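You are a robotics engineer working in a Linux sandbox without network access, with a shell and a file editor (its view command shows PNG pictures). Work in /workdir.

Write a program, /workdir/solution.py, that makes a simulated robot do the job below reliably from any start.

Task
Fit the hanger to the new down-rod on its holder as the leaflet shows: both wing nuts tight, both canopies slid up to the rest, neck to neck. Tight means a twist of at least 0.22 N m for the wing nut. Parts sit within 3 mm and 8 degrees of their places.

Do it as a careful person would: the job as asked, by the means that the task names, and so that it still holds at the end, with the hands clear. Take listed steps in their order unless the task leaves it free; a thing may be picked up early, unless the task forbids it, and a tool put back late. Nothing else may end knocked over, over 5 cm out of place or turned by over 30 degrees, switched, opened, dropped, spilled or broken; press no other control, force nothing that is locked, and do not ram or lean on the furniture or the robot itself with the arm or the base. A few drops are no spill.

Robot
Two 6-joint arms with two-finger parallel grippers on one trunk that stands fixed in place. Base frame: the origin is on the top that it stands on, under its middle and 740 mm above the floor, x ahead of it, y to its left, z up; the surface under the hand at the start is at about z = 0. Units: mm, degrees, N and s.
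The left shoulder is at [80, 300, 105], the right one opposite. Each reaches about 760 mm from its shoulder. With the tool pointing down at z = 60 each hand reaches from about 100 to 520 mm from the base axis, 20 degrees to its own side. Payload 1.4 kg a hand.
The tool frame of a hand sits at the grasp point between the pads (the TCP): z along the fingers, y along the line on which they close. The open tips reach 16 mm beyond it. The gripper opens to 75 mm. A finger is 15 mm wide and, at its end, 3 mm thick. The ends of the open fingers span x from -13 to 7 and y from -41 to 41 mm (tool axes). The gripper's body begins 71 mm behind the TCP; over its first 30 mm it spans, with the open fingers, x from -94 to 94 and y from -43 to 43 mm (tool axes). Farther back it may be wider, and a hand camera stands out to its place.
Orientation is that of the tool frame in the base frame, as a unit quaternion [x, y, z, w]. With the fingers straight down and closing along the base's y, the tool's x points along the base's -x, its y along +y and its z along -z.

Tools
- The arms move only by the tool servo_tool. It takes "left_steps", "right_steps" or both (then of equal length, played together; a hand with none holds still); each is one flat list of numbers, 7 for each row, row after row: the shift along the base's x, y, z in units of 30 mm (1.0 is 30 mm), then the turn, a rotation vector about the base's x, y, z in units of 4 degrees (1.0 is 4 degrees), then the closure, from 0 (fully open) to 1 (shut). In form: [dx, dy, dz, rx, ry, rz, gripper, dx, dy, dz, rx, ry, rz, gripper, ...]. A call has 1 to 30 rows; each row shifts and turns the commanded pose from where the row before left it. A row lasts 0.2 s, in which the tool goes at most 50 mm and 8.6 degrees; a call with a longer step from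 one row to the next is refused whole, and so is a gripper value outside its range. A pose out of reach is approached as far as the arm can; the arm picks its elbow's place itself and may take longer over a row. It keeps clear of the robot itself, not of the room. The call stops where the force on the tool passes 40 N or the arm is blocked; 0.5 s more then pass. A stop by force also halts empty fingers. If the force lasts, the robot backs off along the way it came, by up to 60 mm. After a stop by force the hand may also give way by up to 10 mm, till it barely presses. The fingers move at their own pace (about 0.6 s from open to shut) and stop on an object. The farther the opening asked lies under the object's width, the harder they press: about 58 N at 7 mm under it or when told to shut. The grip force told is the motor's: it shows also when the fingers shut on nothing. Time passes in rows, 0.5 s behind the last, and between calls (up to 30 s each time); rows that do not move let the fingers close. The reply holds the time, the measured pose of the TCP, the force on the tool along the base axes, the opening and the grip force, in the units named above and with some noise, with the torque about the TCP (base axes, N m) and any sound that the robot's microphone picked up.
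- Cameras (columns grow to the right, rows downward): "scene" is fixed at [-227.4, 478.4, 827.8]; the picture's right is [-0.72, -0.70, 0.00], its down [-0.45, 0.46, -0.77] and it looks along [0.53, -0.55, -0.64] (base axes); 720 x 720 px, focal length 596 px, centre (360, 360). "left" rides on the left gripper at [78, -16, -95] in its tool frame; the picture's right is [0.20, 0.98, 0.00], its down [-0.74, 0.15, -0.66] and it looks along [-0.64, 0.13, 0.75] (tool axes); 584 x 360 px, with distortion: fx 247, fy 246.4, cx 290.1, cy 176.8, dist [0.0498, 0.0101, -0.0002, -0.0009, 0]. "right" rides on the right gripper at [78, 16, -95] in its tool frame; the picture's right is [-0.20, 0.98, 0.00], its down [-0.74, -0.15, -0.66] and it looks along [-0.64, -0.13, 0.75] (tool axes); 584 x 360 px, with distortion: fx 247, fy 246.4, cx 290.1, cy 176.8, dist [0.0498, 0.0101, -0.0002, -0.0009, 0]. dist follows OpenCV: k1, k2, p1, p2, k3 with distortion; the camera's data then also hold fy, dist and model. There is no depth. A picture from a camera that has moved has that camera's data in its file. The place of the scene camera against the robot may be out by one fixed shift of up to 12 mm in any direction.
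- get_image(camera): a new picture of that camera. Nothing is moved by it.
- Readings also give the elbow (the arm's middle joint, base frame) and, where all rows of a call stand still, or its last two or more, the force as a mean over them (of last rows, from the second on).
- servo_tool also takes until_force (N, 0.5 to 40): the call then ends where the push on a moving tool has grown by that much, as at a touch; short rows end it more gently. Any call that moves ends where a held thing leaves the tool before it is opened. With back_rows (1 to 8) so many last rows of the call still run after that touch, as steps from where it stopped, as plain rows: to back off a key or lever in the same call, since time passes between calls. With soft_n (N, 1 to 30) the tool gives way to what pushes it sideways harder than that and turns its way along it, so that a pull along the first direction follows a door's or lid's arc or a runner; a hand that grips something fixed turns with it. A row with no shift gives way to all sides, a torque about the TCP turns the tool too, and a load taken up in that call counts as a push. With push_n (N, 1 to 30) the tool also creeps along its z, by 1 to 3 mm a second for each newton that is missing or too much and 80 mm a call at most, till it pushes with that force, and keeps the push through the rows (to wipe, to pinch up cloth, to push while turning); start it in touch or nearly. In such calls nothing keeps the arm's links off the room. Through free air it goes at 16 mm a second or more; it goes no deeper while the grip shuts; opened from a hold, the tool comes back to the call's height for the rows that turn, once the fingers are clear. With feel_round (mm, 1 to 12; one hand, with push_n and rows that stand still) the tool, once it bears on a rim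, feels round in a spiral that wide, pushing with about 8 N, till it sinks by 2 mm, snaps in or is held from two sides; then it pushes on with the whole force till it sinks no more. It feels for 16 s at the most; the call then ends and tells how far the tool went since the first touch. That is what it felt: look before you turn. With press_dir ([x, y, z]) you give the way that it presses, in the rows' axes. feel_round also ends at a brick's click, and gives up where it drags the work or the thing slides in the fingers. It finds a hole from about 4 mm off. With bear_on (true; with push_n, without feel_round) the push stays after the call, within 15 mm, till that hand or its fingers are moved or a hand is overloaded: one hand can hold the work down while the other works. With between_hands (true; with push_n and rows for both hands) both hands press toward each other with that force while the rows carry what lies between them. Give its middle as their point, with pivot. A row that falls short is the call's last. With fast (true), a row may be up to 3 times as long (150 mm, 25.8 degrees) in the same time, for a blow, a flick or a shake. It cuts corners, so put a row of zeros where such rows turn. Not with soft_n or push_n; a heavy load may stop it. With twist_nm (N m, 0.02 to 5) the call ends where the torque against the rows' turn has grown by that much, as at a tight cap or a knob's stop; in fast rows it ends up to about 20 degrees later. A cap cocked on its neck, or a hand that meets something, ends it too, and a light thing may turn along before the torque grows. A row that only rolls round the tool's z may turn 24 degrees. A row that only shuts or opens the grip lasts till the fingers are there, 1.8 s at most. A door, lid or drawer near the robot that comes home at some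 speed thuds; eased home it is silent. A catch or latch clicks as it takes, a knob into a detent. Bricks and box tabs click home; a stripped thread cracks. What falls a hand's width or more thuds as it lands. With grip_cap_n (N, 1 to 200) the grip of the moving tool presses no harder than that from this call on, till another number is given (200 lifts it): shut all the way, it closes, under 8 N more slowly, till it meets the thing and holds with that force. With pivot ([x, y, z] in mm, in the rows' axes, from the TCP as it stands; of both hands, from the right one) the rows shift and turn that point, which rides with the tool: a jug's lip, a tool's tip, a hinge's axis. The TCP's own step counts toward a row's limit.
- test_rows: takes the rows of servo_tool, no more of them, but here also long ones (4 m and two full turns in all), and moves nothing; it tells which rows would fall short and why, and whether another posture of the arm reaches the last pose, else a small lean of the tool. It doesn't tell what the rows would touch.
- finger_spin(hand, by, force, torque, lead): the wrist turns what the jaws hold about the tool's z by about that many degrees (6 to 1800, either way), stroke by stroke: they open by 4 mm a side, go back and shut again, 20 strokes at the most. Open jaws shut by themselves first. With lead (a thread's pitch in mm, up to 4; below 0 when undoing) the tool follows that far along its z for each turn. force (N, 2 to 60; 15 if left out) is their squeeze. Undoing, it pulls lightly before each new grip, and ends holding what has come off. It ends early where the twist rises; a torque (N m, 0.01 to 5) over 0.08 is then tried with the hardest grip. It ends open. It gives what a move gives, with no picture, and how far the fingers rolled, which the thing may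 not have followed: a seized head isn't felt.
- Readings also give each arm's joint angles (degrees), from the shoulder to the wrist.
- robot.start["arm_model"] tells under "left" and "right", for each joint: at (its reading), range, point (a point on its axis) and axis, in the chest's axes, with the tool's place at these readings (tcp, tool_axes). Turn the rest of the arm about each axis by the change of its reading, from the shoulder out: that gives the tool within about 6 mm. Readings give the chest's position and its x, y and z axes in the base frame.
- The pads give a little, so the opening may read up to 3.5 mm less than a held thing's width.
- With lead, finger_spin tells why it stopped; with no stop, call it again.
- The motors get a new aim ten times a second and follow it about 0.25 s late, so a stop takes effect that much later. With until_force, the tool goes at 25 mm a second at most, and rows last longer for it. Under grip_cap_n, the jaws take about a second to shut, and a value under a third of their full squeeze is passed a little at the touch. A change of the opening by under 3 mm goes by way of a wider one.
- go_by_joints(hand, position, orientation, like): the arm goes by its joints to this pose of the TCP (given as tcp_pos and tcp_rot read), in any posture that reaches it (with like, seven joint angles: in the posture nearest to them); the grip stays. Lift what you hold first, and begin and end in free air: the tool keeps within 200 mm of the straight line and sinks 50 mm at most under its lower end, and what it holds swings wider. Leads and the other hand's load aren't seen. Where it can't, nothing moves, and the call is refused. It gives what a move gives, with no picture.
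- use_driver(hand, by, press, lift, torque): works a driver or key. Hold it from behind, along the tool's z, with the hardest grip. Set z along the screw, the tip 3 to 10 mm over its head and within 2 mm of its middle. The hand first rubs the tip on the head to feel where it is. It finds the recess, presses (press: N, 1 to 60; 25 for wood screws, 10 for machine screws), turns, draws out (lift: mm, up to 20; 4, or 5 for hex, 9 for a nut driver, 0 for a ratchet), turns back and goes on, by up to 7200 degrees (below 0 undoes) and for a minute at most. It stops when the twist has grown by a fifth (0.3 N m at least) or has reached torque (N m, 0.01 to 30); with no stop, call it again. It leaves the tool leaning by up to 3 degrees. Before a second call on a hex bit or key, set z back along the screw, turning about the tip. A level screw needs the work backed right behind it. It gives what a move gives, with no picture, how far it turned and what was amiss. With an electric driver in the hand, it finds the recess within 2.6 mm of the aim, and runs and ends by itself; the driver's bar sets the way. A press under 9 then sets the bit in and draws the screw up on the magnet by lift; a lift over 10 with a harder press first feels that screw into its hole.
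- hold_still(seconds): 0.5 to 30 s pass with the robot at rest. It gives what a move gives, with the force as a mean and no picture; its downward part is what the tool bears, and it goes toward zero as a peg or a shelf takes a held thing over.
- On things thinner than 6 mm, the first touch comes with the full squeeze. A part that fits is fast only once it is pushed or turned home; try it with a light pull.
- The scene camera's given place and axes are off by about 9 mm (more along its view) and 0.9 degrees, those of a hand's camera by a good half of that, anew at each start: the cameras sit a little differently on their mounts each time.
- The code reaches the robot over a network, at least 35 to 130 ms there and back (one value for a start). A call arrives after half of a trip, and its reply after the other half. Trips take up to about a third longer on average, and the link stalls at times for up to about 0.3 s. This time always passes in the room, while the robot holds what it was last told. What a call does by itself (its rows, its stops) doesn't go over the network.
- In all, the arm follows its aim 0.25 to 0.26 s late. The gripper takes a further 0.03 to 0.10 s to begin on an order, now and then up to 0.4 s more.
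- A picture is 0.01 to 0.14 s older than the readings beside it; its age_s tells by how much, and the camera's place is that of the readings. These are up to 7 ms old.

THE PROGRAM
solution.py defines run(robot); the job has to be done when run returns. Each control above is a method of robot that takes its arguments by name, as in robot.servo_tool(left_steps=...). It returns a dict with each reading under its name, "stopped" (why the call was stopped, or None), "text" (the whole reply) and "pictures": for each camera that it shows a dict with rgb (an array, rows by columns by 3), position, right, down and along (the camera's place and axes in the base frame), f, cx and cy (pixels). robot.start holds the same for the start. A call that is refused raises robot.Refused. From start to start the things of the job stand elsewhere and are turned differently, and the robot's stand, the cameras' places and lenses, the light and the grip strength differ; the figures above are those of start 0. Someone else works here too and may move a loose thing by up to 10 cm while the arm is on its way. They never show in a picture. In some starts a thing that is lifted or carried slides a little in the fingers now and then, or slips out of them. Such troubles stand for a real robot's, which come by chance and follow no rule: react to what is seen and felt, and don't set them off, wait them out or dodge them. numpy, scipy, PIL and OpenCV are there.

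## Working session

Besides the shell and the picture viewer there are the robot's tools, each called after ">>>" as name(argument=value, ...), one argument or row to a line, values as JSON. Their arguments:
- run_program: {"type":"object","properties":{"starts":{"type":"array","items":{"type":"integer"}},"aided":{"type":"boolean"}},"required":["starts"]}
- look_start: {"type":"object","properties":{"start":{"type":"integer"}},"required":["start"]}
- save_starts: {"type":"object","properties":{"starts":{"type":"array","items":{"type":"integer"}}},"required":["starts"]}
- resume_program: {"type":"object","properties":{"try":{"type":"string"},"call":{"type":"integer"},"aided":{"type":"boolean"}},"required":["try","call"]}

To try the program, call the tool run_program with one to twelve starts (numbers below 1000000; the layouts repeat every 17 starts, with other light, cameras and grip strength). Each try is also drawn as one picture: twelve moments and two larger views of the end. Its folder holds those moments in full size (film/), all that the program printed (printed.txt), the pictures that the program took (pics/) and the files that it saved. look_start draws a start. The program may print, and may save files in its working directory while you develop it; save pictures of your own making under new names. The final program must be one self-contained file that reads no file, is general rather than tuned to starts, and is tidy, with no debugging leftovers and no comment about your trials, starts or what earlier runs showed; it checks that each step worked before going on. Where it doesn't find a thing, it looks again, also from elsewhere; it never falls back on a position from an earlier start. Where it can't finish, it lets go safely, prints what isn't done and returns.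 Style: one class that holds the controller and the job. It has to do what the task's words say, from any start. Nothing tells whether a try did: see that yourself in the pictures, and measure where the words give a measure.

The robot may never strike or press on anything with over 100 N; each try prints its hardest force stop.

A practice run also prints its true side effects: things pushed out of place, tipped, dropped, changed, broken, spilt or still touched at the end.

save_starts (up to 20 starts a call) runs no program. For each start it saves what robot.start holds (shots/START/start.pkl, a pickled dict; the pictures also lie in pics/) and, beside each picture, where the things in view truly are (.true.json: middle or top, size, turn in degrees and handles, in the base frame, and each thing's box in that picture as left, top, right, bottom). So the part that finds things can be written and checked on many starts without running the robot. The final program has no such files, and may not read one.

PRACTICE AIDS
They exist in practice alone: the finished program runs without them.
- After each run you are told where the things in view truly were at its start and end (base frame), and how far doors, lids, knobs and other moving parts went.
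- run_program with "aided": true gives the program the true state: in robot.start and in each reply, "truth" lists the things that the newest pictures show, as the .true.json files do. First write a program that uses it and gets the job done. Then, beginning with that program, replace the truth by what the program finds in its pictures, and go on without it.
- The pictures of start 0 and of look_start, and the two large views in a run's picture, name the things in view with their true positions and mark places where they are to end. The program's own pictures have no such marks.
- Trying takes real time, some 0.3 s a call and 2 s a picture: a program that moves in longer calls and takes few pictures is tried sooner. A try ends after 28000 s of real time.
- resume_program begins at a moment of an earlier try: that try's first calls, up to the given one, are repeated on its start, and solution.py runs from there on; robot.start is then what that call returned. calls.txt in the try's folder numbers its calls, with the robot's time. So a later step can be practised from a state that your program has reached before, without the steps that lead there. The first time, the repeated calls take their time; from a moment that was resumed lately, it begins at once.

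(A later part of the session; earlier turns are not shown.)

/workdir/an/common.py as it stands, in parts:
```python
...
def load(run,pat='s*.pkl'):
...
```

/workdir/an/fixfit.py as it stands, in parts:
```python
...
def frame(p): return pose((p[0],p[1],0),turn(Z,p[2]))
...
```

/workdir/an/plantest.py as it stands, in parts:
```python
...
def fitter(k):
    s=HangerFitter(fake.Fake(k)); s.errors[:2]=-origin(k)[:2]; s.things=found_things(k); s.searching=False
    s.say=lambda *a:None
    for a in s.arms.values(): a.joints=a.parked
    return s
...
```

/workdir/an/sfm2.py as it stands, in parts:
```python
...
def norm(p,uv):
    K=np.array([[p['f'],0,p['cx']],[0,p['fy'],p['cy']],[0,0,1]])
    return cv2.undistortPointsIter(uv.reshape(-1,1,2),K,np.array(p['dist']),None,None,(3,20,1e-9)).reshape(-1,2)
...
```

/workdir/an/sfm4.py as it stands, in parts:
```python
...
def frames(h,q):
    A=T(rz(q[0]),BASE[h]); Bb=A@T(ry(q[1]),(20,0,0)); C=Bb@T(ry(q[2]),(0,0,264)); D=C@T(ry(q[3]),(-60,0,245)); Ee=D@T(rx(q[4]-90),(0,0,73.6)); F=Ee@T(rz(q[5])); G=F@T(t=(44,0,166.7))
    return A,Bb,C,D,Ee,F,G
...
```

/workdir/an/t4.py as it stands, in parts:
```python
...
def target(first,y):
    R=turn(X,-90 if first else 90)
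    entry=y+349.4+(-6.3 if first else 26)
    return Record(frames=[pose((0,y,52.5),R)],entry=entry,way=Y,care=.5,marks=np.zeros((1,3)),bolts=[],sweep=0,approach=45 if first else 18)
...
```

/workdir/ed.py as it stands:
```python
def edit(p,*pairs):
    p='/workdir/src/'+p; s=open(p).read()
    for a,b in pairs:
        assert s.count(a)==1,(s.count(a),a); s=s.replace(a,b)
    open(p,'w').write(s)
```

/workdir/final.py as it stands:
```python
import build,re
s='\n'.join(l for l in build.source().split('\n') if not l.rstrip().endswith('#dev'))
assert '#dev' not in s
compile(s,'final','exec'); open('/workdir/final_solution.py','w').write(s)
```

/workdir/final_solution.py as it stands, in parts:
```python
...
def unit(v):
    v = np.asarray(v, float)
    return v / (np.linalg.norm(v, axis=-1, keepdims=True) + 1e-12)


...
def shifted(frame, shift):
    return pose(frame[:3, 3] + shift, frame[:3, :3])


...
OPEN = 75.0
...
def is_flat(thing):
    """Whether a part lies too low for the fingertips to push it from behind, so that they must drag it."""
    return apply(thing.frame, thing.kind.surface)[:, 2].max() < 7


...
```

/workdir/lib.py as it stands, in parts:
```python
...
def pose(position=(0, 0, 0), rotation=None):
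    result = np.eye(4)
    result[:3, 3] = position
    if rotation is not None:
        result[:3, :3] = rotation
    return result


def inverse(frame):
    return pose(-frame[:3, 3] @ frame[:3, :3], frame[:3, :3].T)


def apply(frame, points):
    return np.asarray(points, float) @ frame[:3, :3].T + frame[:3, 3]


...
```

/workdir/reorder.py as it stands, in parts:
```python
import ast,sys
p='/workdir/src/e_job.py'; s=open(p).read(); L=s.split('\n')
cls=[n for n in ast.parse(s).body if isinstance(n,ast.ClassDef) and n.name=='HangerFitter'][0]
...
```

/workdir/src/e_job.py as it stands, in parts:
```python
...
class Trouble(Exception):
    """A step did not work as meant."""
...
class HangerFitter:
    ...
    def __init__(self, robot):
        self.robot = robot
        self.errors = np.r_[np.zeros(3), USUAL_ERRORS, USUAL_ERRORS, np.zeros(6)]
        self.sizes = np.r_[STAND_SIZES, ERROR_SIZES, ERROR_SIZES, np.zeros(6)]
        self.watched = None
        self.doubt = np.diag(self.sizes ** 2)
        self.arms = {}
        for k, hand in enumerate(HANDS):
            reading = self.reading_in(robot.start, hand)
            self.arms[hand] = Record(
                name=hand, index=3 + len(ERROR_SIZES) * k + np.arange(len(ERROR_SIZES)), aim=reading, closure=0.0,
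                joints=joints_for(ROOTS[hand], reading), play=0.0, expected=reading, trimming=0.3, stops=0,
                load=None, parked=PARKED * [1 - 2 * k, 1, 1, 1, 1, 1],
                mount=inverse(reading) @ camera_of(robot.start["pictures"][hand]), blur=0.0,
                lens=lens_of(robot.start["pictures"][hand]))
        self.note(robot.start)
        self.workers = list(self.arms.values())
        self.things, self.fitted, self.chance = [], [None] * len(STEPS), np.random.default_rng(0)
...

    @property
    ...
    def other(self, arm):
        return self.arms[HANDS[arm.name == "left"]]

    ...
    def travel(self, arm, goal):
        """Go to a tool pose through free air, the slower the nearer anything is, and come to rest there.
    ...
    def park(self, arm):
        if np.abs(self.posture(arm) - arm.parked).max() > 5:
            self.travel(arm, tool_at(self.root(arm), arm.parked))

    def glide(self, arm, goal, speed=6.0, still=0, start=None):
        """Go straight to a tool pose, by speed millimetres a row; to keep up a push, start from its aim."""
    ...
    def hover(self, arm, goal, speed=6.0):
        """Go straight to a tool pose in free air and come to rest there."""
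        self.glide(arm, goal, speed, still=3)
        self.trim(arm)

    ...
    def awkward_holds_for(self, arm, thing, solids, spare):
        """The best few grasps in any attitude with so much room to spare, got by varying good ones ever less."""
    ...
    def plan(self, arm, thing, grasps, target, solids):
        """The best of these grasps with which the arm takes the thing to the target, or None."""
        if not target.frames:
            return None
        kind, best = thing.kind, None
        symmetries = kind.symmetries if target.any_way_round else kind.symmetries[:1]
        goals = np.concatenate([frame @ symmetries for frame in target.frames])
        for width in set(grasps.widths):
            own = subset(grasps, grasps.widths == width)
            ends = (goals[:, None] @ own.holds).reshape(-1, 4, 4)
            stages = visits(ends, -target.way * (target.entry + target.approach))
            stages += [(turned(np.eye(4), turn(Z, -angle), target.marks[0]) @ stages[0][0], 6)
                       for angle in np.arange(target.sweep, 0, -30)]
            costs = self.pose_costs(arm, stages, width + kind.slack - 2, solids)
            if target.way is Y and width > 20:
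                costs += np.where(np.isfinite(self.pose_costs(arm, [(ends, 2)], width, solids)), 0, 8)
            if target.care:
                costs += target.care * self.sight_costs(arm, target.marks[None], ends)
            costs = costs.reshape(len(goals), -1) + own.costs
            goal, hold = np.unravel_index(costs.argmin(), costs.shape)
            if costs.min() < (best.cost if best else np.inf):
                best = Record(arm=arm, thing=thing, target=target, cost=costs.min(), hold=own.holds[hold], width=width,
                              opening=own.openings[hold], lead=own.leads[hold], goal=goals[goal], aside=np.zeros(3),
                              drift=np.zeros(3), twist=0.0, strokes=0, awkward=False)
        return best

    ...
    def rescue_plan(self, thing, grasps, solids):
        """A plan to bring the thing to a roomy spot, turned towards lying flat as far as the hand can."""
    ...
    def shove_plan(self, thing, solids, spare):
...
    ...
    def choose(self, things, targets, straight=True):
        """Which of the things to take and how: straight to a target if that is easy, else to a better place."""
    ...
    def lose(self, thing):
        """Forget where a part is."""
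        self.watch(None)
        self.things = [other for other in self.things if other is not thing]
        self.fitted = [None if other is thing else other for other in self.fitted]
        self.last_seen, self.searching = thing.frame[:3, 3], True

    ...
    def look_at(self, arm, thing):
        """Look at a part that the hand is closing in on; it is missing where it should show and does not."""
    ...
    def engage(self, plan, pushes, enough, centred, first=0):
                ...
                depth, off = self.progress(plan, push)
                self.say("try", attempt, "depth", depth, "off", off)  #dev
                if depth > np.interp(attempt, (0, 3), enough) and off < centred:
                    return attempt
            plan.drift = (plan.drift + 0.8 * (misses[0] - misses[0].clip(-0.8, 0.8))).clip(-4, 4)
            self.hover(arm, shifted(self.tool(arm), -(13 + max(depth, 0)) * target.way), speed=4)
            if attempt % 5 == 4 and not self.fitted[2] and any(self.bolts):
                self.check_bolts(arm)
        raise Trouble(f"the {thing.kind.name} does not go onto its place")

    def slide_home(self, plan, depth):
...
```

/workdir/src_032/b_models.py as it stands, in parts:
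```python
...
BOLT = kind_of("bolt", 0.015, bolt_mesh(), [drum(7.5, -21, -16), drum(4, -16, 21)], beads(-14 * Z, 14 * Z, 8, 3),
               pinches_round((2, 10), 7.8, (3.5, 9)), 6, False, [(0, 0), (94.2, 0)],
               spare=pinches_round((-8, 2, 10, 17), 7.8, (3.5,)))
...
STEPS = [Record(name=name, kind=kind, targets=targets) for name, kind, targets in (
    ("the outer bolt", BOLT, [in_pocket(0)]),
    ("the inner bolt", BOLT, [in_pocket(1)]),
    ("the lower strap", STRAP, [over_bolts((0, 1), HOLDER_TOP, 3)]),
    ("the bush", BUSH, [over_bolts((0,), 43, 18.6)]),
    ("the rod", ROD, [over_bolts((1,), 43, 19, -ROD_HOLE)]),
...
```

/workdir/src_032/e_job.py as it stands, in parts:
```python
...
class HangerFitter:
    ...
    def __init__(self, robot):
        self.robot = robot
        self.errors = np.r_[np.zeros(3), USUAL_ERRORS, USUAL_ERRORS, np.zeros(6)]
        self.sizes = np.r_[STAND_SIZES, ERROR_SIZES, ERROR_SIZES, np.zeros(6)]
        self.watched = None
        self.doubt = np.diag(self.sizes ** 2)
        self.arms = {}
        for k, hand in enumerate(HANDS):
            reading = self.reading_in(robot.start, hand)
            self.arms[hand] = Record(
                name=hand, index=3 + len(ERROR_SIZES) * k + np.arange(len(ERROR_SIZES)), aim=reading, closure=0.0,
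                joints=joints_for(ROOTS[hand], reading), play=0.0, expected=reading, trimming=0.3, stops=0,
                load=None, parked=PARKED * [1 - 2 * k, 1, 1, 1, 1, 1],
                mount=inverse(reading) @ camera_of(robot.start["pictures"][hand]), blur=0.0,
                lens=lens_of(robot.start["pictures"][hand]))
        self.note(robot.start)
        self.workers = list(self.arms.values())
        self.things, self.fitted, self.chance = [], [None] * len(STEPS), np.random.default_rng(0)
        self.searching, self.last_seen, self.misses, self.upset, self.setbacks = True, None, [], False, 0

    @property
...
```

```bash
cd /workdir; python setm.py <<'E'
    def shove(self, plan):
        arm, thing = plan.arm, plan.thing
        self.say("PLAN shove", thing.kind.name, arm.name, plan.cost, plan.shift, plan.opening)  #dev
        self.park(self.other(arm))
        arm.closure = 1 - plan.opening / OPEN
        self.travel(arm, shifted(thing.frame @ plan.hold, 35 * Z))
        height, eased = (thing.frame @ plan.hold)[2, 3], plan.shift - 6 * unit(plan.shift)
        for above in (12, 0):
            self.look_at(arm, thing)
            tool = thing.frame @ plan.hold
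            tool[2, 3] = height
            self.hover(arm, shifted(tool, above * Z), speed=4)
        if plan.opening:
            self.glide(arm, shifted(tool, plan.shift), speed=3, still=1)
        else:
            self.drag(arm, shifted(tool, -7 * Z), plan.shift)
        for shift in (eased, eased + 40 * Z):
            self.glide(arm, shifted(tool, shift), speed=3 + shift[2] / 8, still=1)
        thing.frame = plan.goal
        self.lose(thing)

#after shove
    def drag(self, arm, start, shift):
        """Press on a flat part and slide it along; the wrist gives way, so the aim is then led on by what it lags."""
        self.drags += 1
        end = shifted(start, shift)
        self.glide(arm, start, speed=2.5, still=1)
        self.glide(arm, end, speed=3, still=2, start=start)
        lag = np.clip((end - self.tool(arm))[:3, 3] @ unit(shift) - 4, 0, 18)
        self.glide(arm, shifted(end, lag * unit(shift)), speed=3, still=2, start=end)

    def last_resorts(self, options):
        """Plans for things that no plain grasp reaches, from the surest on."""
        for spare in (4, -1):
            for thing, _, solids in options:
                yield is_flat(thing) and self.drags < 4 and self.shove_plan(thing, solids, spare)
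                grasps = {arm.name: self.awkward_holds_for(arm, thing, solids[arm.name], spare) for arm in self.workers}
                yield any(len(own.holds) for own in grasps.values()) and self.rescue_plan(thing, grasps, solids)
                yield self.shove_plan(thing, solids, spare)

E
python - <<'E'
from ed import edit
edit('e_job.py',
('''        self.searching, self.last_seen, self.misses, self.upset, self.setbacks = True, None, [], False, 0
''','''        self.searching, self.last_seen, self.misses, self.upset = True, None, [], False
        self.setbacks = self.drags = 0
'''))
E
python build.py && python final.py && python chk.py final_solution.py | tail -5; diff final_032.py final_solution.py
```

```text
new drag
unused globals {'run', 'on_thread'}
self? set()
unused methods set()
rec? {'grasps.items', 'grasps.values', 'found.append'}
long lines []
1491a1492,1496
> def is_flat(thing):
>     """Whether a part lies too low for the fingertips to push it from behind, so that they must drag it."""
>     return apply(thing.frame, thing.kind.surface)[:, 2].max() < 7
> 
> 
1524a1530,1538
> def dragging_poses(frame):
>     """Tool poses in which the shut fingertips stand just over a flat part's middle."""
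>     tools = []
>     for yaw, lean, tilt in lattice(np.arange(0, 360, 20), (-20, 0, 20), TILTS[1::2]):
>         axes = turn(Z, yaw) @ turn(X, lean) @ turn(Y, 180 - tilt)
>         tools.append(pose(frame[:3, 3] + 4 * Z - axes @ pad_point(tilt, 0.5), axes))
>     return np.array(tools)
> 
> 
1636c1650,1651
<         self.searching, self.last_seen, self.misses, self.upset, self.setbacks = True, None, [], False, 0
---
>         self.searching, self.last_seen, self.misses, self.upset = True, None, [], False
>         self.setbacks = self.drags = 0
1903,1905c1918,1921
<     def glide(self, arm, goal, speed=6.0, still=0):
<         """Go straight to a tool pose, by speed millimetres a row."""
<         step = difference(goal, self.tool(arm))
---
>     def glide(self, arm, goal, speed=6.0, still=0, start=None):
>         """Go straight to a tool pose, by speed millimetres a row; to keep up a push, start from its aim."""
>         start = self.tool(arm) if start is None else start
>         step = difference(goal, start)
1907c1923
<         postures = joints_for(self.root(arm), between(self.tool(arm), goal, count))
---
>         postures = joints_for(self.root(arm), between(start, goal, count))
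2169c2185
<         """A plan to push the thing a short way over the mat, to where it lies flat and can be grasped."""
---
>         """A plan to push or drag the thing a short way over the mat, to where it lies flat and can be grasped."""
2170a2187
>         openings = [0] if is_flat(thing) else [*np.array([0.7, 0.4]) * min(kind.radius, 46), 4]
2177,2178c2194,2196
<             for opening in (*np.array([0.7, 0.4]) * min(kind.radius, 46), 4) if np.isfinite(cost) else ():
<                 tools = shoving_poses(kind, thing.frame, unit(shift), heights, opening, self.chance)
---
>             for opening in openings if np.isfinite(cost) else ():
>                 tools = (shoving_poses(kind, thing.frame, unit(shift), heights, opening, self.chance) if opening
>                          else dragging_poses(thing.frame))
2213a2232
>                 yield is_flat(thing) and self.drags < 4 and self.shove_plan(thing, solids, spare)
2673c2692,2696
<         for shift in (plan.shift, eased, eased + 40 * Z):
---
>         if plan.opening:
>             self.glide(arm, shifted(tool, plan.shift), speed=3, still=1)
>         else:
>             self.drag(arm, shifted(tool, -7 * Z), plan.shift)
>         for shift in (eased, eased + 40 * Z):
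2676a2700,2708
> 
>     def drag(self, arm, start, shift):
>         """Press on a flat part and slide it along; the wrist gives way, so the aim is then led on by what it lags."""
>         self.drags += 1
>         end = shifted(start, shift)
>         self.glide(arm, start, speed=2.5, still=1)
>         self.glide(arm, end, speed=3, still=2, start=start)
>         lag = np.clip((end - self.tool(arm))[:3, 3] @ unit(shift) - 4, 0, 18)
>         self.glide(arm, shifted(end, lag * unit(shift)), speed=3, still=2, start=end)
```

```bash
cd /workdir; python an/endpics.py 032_start1378:i 032_start1378:o; cp tmp/a.png tmp/b.png; cat runs/032_start1383/printed.txt; ls runs/032_start1383/pics | grep png | wc -l; head -c 600 runs/032_start1383/calls.txt; cat an/seq.py
```

```text
Setback with the inner bolt: the bolt does not go onto its place.
Setback with the inner bolt: the bolt does not go onto its place.
Setback with the inner bolt: the bolt does not go onto its place.
Setback with the inner bolt: the bolt does not go onto its place.
Setback with the inner washer: the washer is not where it should be.
Setback with the inner washer: the washer is not where it should be.
The hanger and both canopies are fitted.
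400
1 1.2 s servo_tool
2 1.3 s get_image
3 1.4 s get_image
4 2.8 s servo_tool
5 2.8 s get_image
6 2.9 s get_image
7 4.3 s servo_tool
8 4.4 s get_image
9 4.5 s get_image
10 5.9 s servo_tool
11 6.0 s get_image
12 6.0 s get_image
13 7.7 s get_image
14 15.2 s servo_tool
15 16.1 s servo_tool
16 16.2 s get_image
17 18.9 s servo_tool
18 19.0 s get_image
19 23.2 s servo_tool
20 23.2 s get_image
21 31.0 s servo_tool
22 32.0 s servo_tool
23 32.0 s get_image
24 38.8 s servo_tool
25 40.4 s servo_tool
26 41.4 s servo_tool
27 41.5 s get_image
28 46.0 s servo_tool
29 46.1 s get_image
30 49.6 s servo_tool
31 49.7# usage: seq.py run first last [step] : mosaic of the program's pictures
import cv2,glob,numpy as np,sys
run,a,b=sys.argv[1],int(sys.argv[2]),int(sys.argv[3]); st=int(sys.argv[4]) if len(sys.argv)>4 else 1; W=int(sys.argv[5]) if len(sys.argv)>5 else 292
num=lambda f:int(f.split('/')[-1].split('_')[0]); ims=[]; c=1752//W
for f in [f for f in sorted(glob.glob(f'/workdir/runs/{run}/pics/*.png'),key=num) if a<=num(f)<=b][::st]:
    im=cv2.resize(cv2.imread(f),(W,W*360//584),interpolation=cv2.INTER_AREA); cv2.putText(im,f.split('/')[-1][:-4],(3,16),0,.55,(0,0,255),2); ims.append(im)
print(len(ims))
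while len(ims)%c: ims.append(0*ims[0])
cv2.imwrite('/workdir/tmp/a.png',np.vstack([np.hstack(ims[i:i+c]) for i in range(0,len(ims),c)]))
```

View /workdir/tmp/b.png

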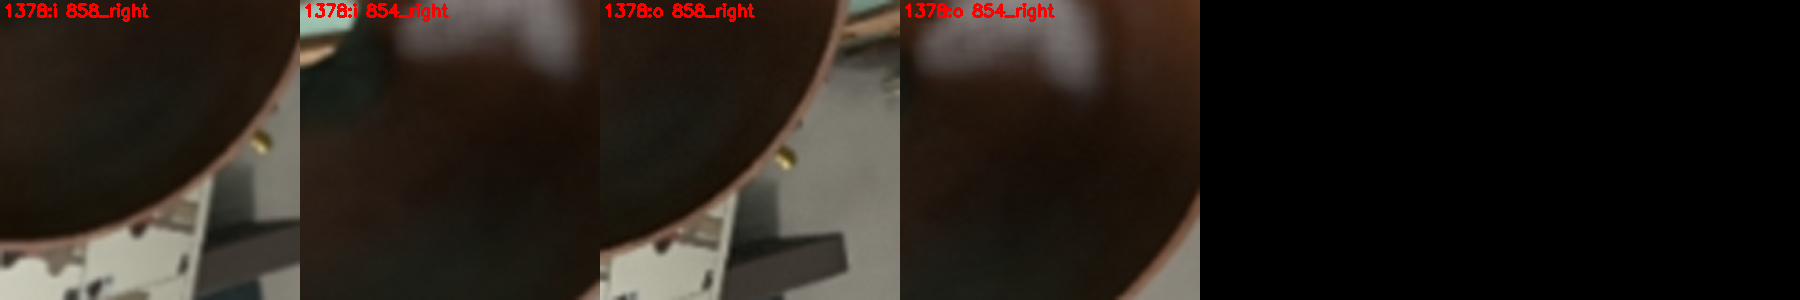

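```bash
cd /workdir; cat an/endpics.py; python an/seq.py 032_start1383 100 520 4 219
```

```text
# usage: endpics.py run:what ...  what = c (canopies), i (inner nut), o (outer nut): the last pictures that have the place in clear view
import cv2,glob,numpy as np,json,sys
Ls=[-150,150,-250,150,150,50,0,-450,50,150,-400,-100,-100,150,50,-250,50]; ims=[]
for a in sys.argv[1:]:
    run,what=a.split(':'); k=int(run.split('start')[1])%17; o=np.array([460-50*(k==10),Ls[k]+164,0.])
    P=o+{'c':[0,-285,55],'i':[0,-64,72],'o':[0,0,72]}[what]; got=0
    for f in sorted(glob.glob(f'/workdir/runs/{run}/pics/*.json'),key=lambda f:-int(f.split('/')[-1].split('_')[0])):
        if 'true' in f: continue
        d=json.load(open(f)); q=np.array([d['right'],d['down'],d['along']])@(P-d['position'])
        if q[2]<30: continue
        u=q[:2]/q[2]*d['f']+[d['cx'],d['cy']]
        if 40<u[0]<544 and 25<u[1]<(150 if abs(u[0]-292)<70 else 260):
            im=cv2.imread(f[:-4]+'png'); r=int(np.clip((70 if what=='c' else 40)*247/q[2],40,170)); im=cv2.getRectSubPix(im,(2*r,2*r),tuple(map(float,u)))
            im=cv2.resize(im,(300,300),interpolation=cv2.INTER_CUBIC); cv2.putText(im,a[9:]+' '+f.split('/')[-1][:-5],(3,16),0,.55,(0,0,255),2); ims.append(im); got+=1
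            if got==2: break
while len(ims)%6: ims.append(0*ims[0])
cv2.imwrite('/workdir/tmp/a.png',np.vstack([np.hstack(ims[i:i+6]) for i in range(0,len(ims),6)]))
39
```

View /workdir/tmp/a.png

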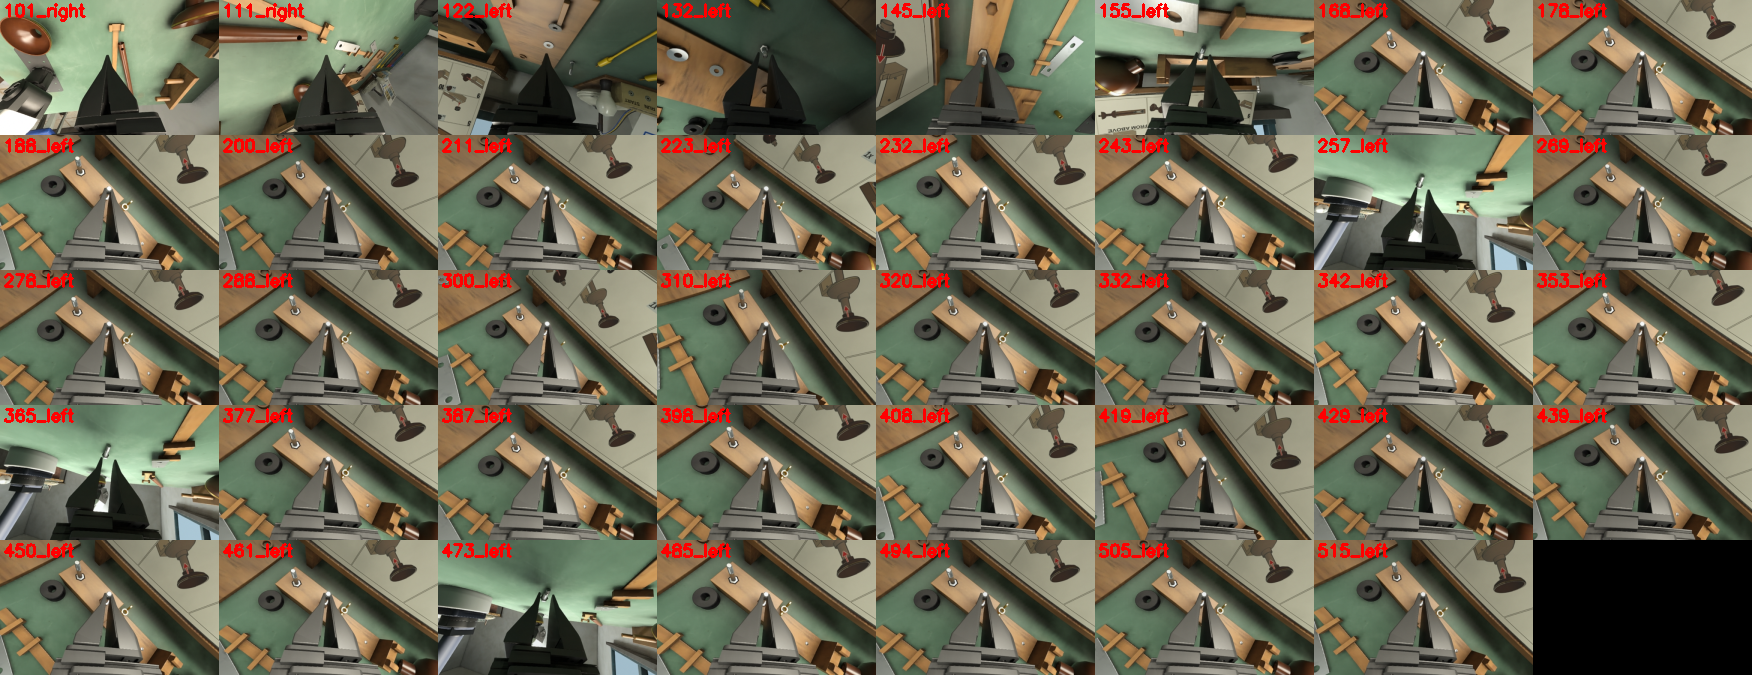

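```bash
cd /workdir; python - <<'E'
import cv2,glob,numpy as np
num=lambda f:int(f.split('/')[-1].split('_')[0])
F=sorted(glob.glob('runs/032_start1383/pics/*.png'),key=num)
sel=[f for f in F if 250<=num(f)<=272]+[f for f in F if 574<=num(f)<=612]
ims=[]
for f in sel[:24]:
    im=cv2.imread(f)[85:225,222:362]; im=cv2.resize(im,(280,280),interpolation=cv2.INTER_CUBIC); cv2.putText(im,str(num(f)),(3,16),0,.55,(0,0,255),2); ims.append(im)
while len(ims)%6: ims.append(0*ims[0])
cv2.imwrite('tmp/a.png',np.vstack([np.hstack(ims[i:i+6]) for i in range(0,len(ims),6)]))
E
sed -n '/^def find_flats(/,/^$/p' src/*.py; sed -n '/^STEPS/,/^$/p;/^def leaflet/,/^$/p' src/b_models.py | head -30
```

```text
def find_flats(views, frame, around, drift=0.0):
    """The bolt's frame, turned about its shank to where its head's six corners are."""
    spread, yaws = seen_from(frame, spread_of(0.7, 0.7, 0.3, 0.3, 0.3, 0.1)), np.arange(0, 60, 10)
    shares = [fit(views, BOLT.mesh, frame @ pose(rotation=turn(Z, yaw)), spread, (2, 2), around, spacing=1,
                  keep=lambda line: line.points[:, 2] < -16, drift=drift).share for yaw in yaws]
    return frame @ pose(rotation=turn(Z, heading(shares @ circle(1, len(yaws))) / 6))
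# --------------------------------------------------------------------------
# Clearance and paths
# --------------------------------------------------------------------------

STEPS = [Record(name=name, kind=kind, targets=targets) for name, kind, targets in (
    ("the outer bolt", BOLT, [in_pocket(0)]),
    ("the inner bolt", BOLT, [in_pocket(1)]),
    ("the lower strap", STRAP, [over_bolts((0, 1), HOLDER_TOP, 3)]),
    ("the bush", BUSH, [over_bolts((0,), 43, 18.6)]),
    ("the rod", ROD, [over_bolts((1,), 43, 19, -ROD_HOLE)]),
    ("the reel", REEL, [over_bolts((0,), 43, 18)]),
    ("the upper strap", STRAP, [over_bolts((0, 1), 62, 3)]),
    ("the outer washer", WASHER, [over_bolts((0,), 65.3, 2)]),
    ("the inner washer", WASHER, [over_bolts((1,), 65.3, 2)]),
    ("the inner wing nut", NUT, [on_thread(1, sweep) for sweep in (150, 120, 105)]),
    ("the outer wing nut", NUT, [on_thread(0, sweep) for sweep in (150, 120, 105)]),
    ("the first canopy", CANOPY, [on_rod(True), on_rod(True, home=False)]),
    ("the second canopy", CANOPY, [on_rod(False), on_rod(False, home=False)]))]
```

View /workdir/tmp/a.png

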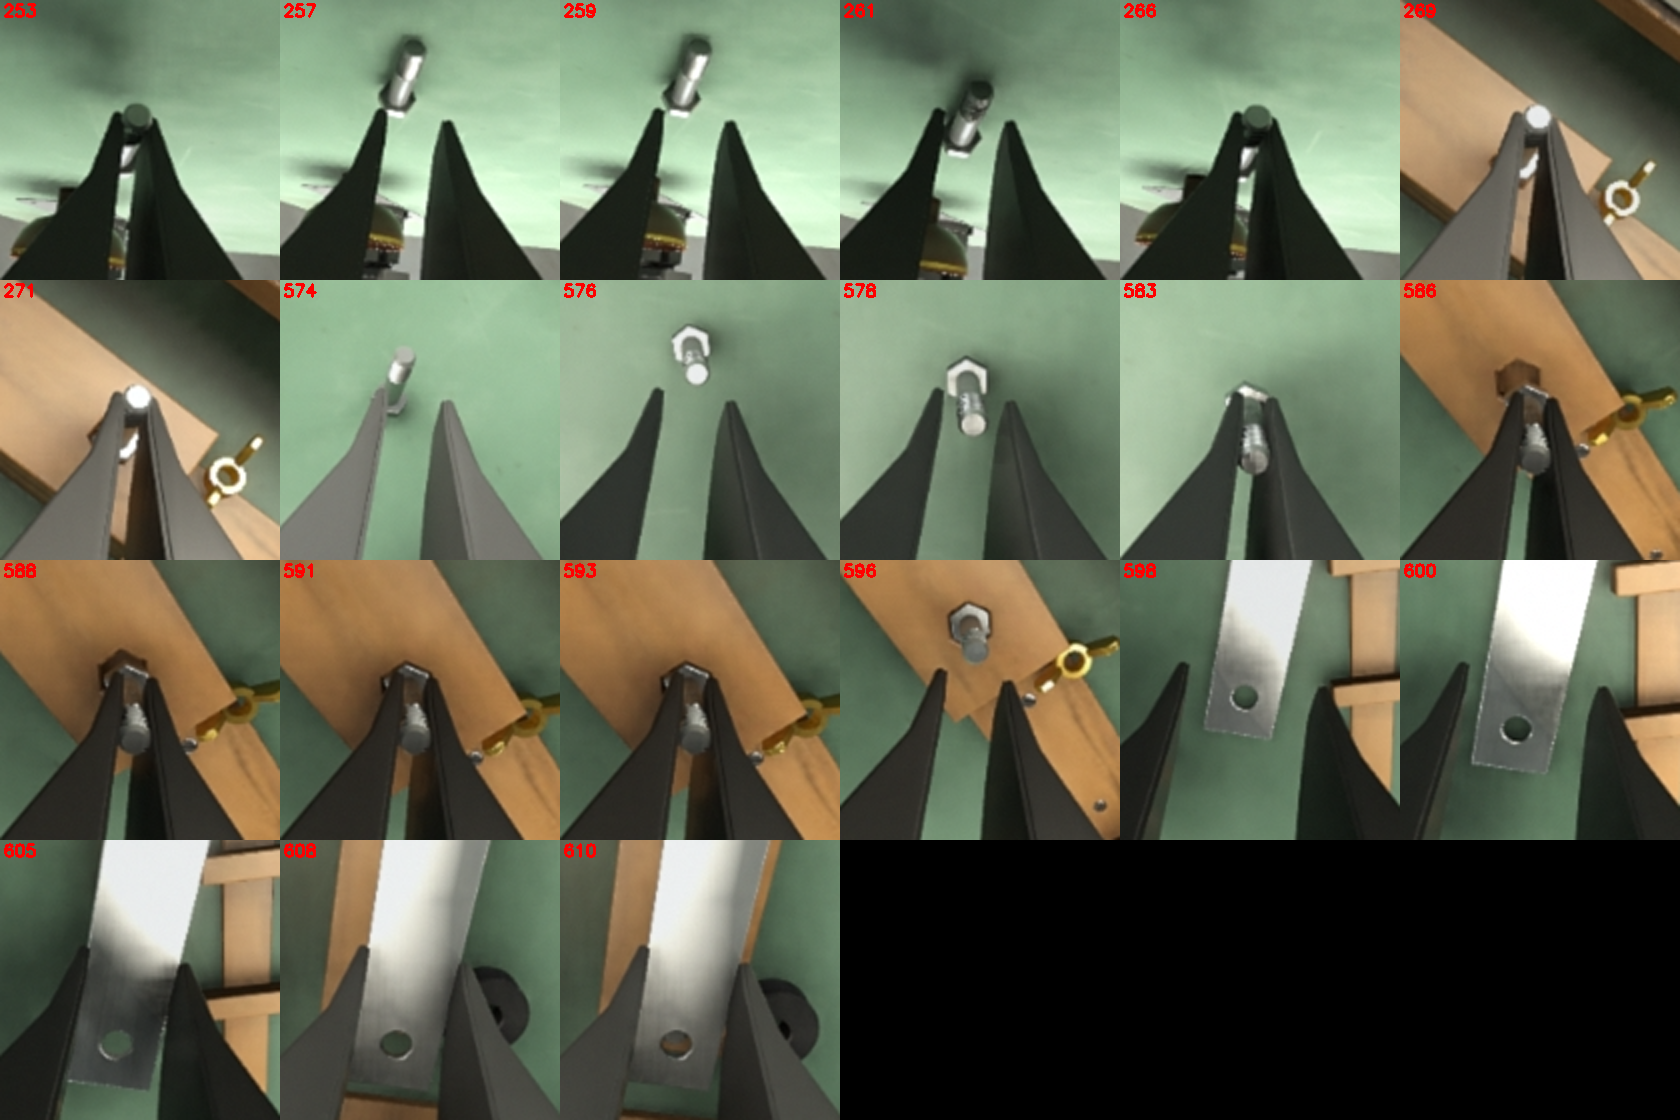

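```bash
cd /workdir; python - <<'E'
from ed import edit
edit('e_job.py',
('''        self.setbacks = self.drags = 0
''','''        self.setbacks, self.drags, self.balks = 0, 0, []
'''),
('''        """The best of these grasps with which the arm takes the thing to the target, or None."""
''','''        """The best of these grasps with which the arm takes the thing to the target, or None.

        A tilt of the hand at which the thing has repeatedly failed to go on is avoided.
        """
'''),
('''            costs = costs.reshape(len(goals), -1) + own.costs
''','''            for up in [up for place, up in self.balks if place is target][1:]:
                costs += 3 * np.maximum(1 - np.linalg.norm(ends[:, 2, :3] - up, axis=1) / 0.45, 0)
            costs = costs.reshape(len(goals), -1) + own.costs
'''),
('''        raise Trouble(f"the {thing.kind.name} does not go onto its place")
''','''        self.balks.append((target, self.tool(arm)[2, :3]))
        raise Trouble(f"the {thing.kind.name} does not go onto its place")
'''))
E
python build.py; sed -n '/^def kind_of(/,/"""/p' src/b_models.py | head -4
cat > an/t1383.py <<'E'
from plantest import *
import json
s=fitter(6)
d=json.load(open('/workdir/runs/032_start1383/pics/261_left.json')); o=np.array([460,164,0.])
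ray=np.array(d['along'])+np.array(d['right'])*(284-d['cx'])/d['f']+np.array(d['down'])*(155-d['cy'])/d['f']; P=np.array(d['position'])-o; P=P-ray*P[2]/ray[2]; print(P)
b=[t for t in s.things if t.kind is BOLT]; b.sort(key=lambda t:t.frame[2,2]); print([(t.frame[:3,3],t.frame[2,2]) for t in b])
s.fitted[0]=b[1]; b[1].frame=STEPS[0].targets[0].frames[0]; t=b[0]
def show(p):
    T=p.goal@p.hold; print(p.arm.name,round(p.cost,2),'direct' if p.target.entry else 'stage','tilt',round(np.degrees(np.arctan2(-T[2,0],-T[2,2]))),'head in tool',apply(inverse(p.hold),-21*Z))
show(s.choose([t],STEPS[1].targets))
t.frame=pose(P)@BOLT.rests[0]
for n in range(4):
    p=s.choose([t],STEPS[1].targets); show(p)
    if p.target.entry: s.balks.append((p.target,(p.goal@p.hold)[2,:3]))
    else: t.frame=p.goal; t.staged=True
E
cd an; python t1383.py
```

```text
def kind_of(name, mass, mesh, solids, balls, pinches, turns, flips, rests, spare=(), holds=(), slack=9, force=200,
            contrast=1.0, tilt=35.0, fuss=7.0):
    """turns and flips give the part's symmetry; rests are its tilts about x and y when it lies on a flat top.
[-273.58 -207.48    0.  ]
[(array([ -56.12, -143.83,    5.21]), np.float64(-0.0730377518901933)), (array([ -9.91, 273.22,  21.03]), np.float64(0.9999955239070623))]
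left 2.04 direct tilt -57 head in tool [-24.57  -0.    31.5 ]
left 0.55 direct tilt -23 head in tool [-11.97   0.    38.99]
left 0.55 direct tilt -23 head in tool [-11.97   0.    38.99]
left 1.73 direct tilt 15 head in tool [ 6.54 -0.   44.08]
left 2.44 direct tilt -38 head in tool [-25.11  -0.    39.07]
```

```bash
cd /workdir/an; (timeout 200 python plantest.py 8 15 0 &  timeout 200 python plantest.py 12 3 6; wait) | cut -c1-420; cd ..; python final.py && python chk.py final_solution.py | tail -5; cp final_solution.py solution.py; cp final_solution.py final_034.py; cp -r src src_034
```

```text
8 WAY nopy r1.9>| nut l4.6 8.3
12 reel l0.7>[AWK w40.0/49.0 tilt38 lean2 lead-0.1 left0]| nut l7.0*|nopy r1.4> 8.9
3 rod r2.6>| nut l1.0>[AWK w3.6/22.6 tilt24 lean-7 lead-0.0 left0]|nopy r1.7>|nopy r2.6>[AWK w3.0/25.0 tilt28 lean26 lead0.0 left58] 16.7
6 WAY nopy r1.1>|WAY  nut r2.4>(8s)[AWK w3.6/12.6 tilt31 lean7 lead0.2 left0]|rod r1.1>|nopy l2.2> 20.7
15 bolt l5.1|WAY nopy r0.4>|reel l3.1>[AWK w40.0/49.0 tilt46 lean-10 lead-0.2 left0]|SHOVE r-2.1 way[ 29.88 -11.44   0.  ] z[ 0. -0. -1.] at[-150.84  -27.43   22.  ](28s)| nut l2.8>| nut l3.1> 43.1
0 bolt l0.8>[AWK w7.8/16.8 tilt14 lean0 lead-0.3 left0]|bush l2.2>|WAY nopy r0.5> 11.6
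unused globals {'run', 'on_thread'}
self? set()
unused methods set()
rec? {'grasps.values', 'found.append', 'grasps.items'}
long lines []
```

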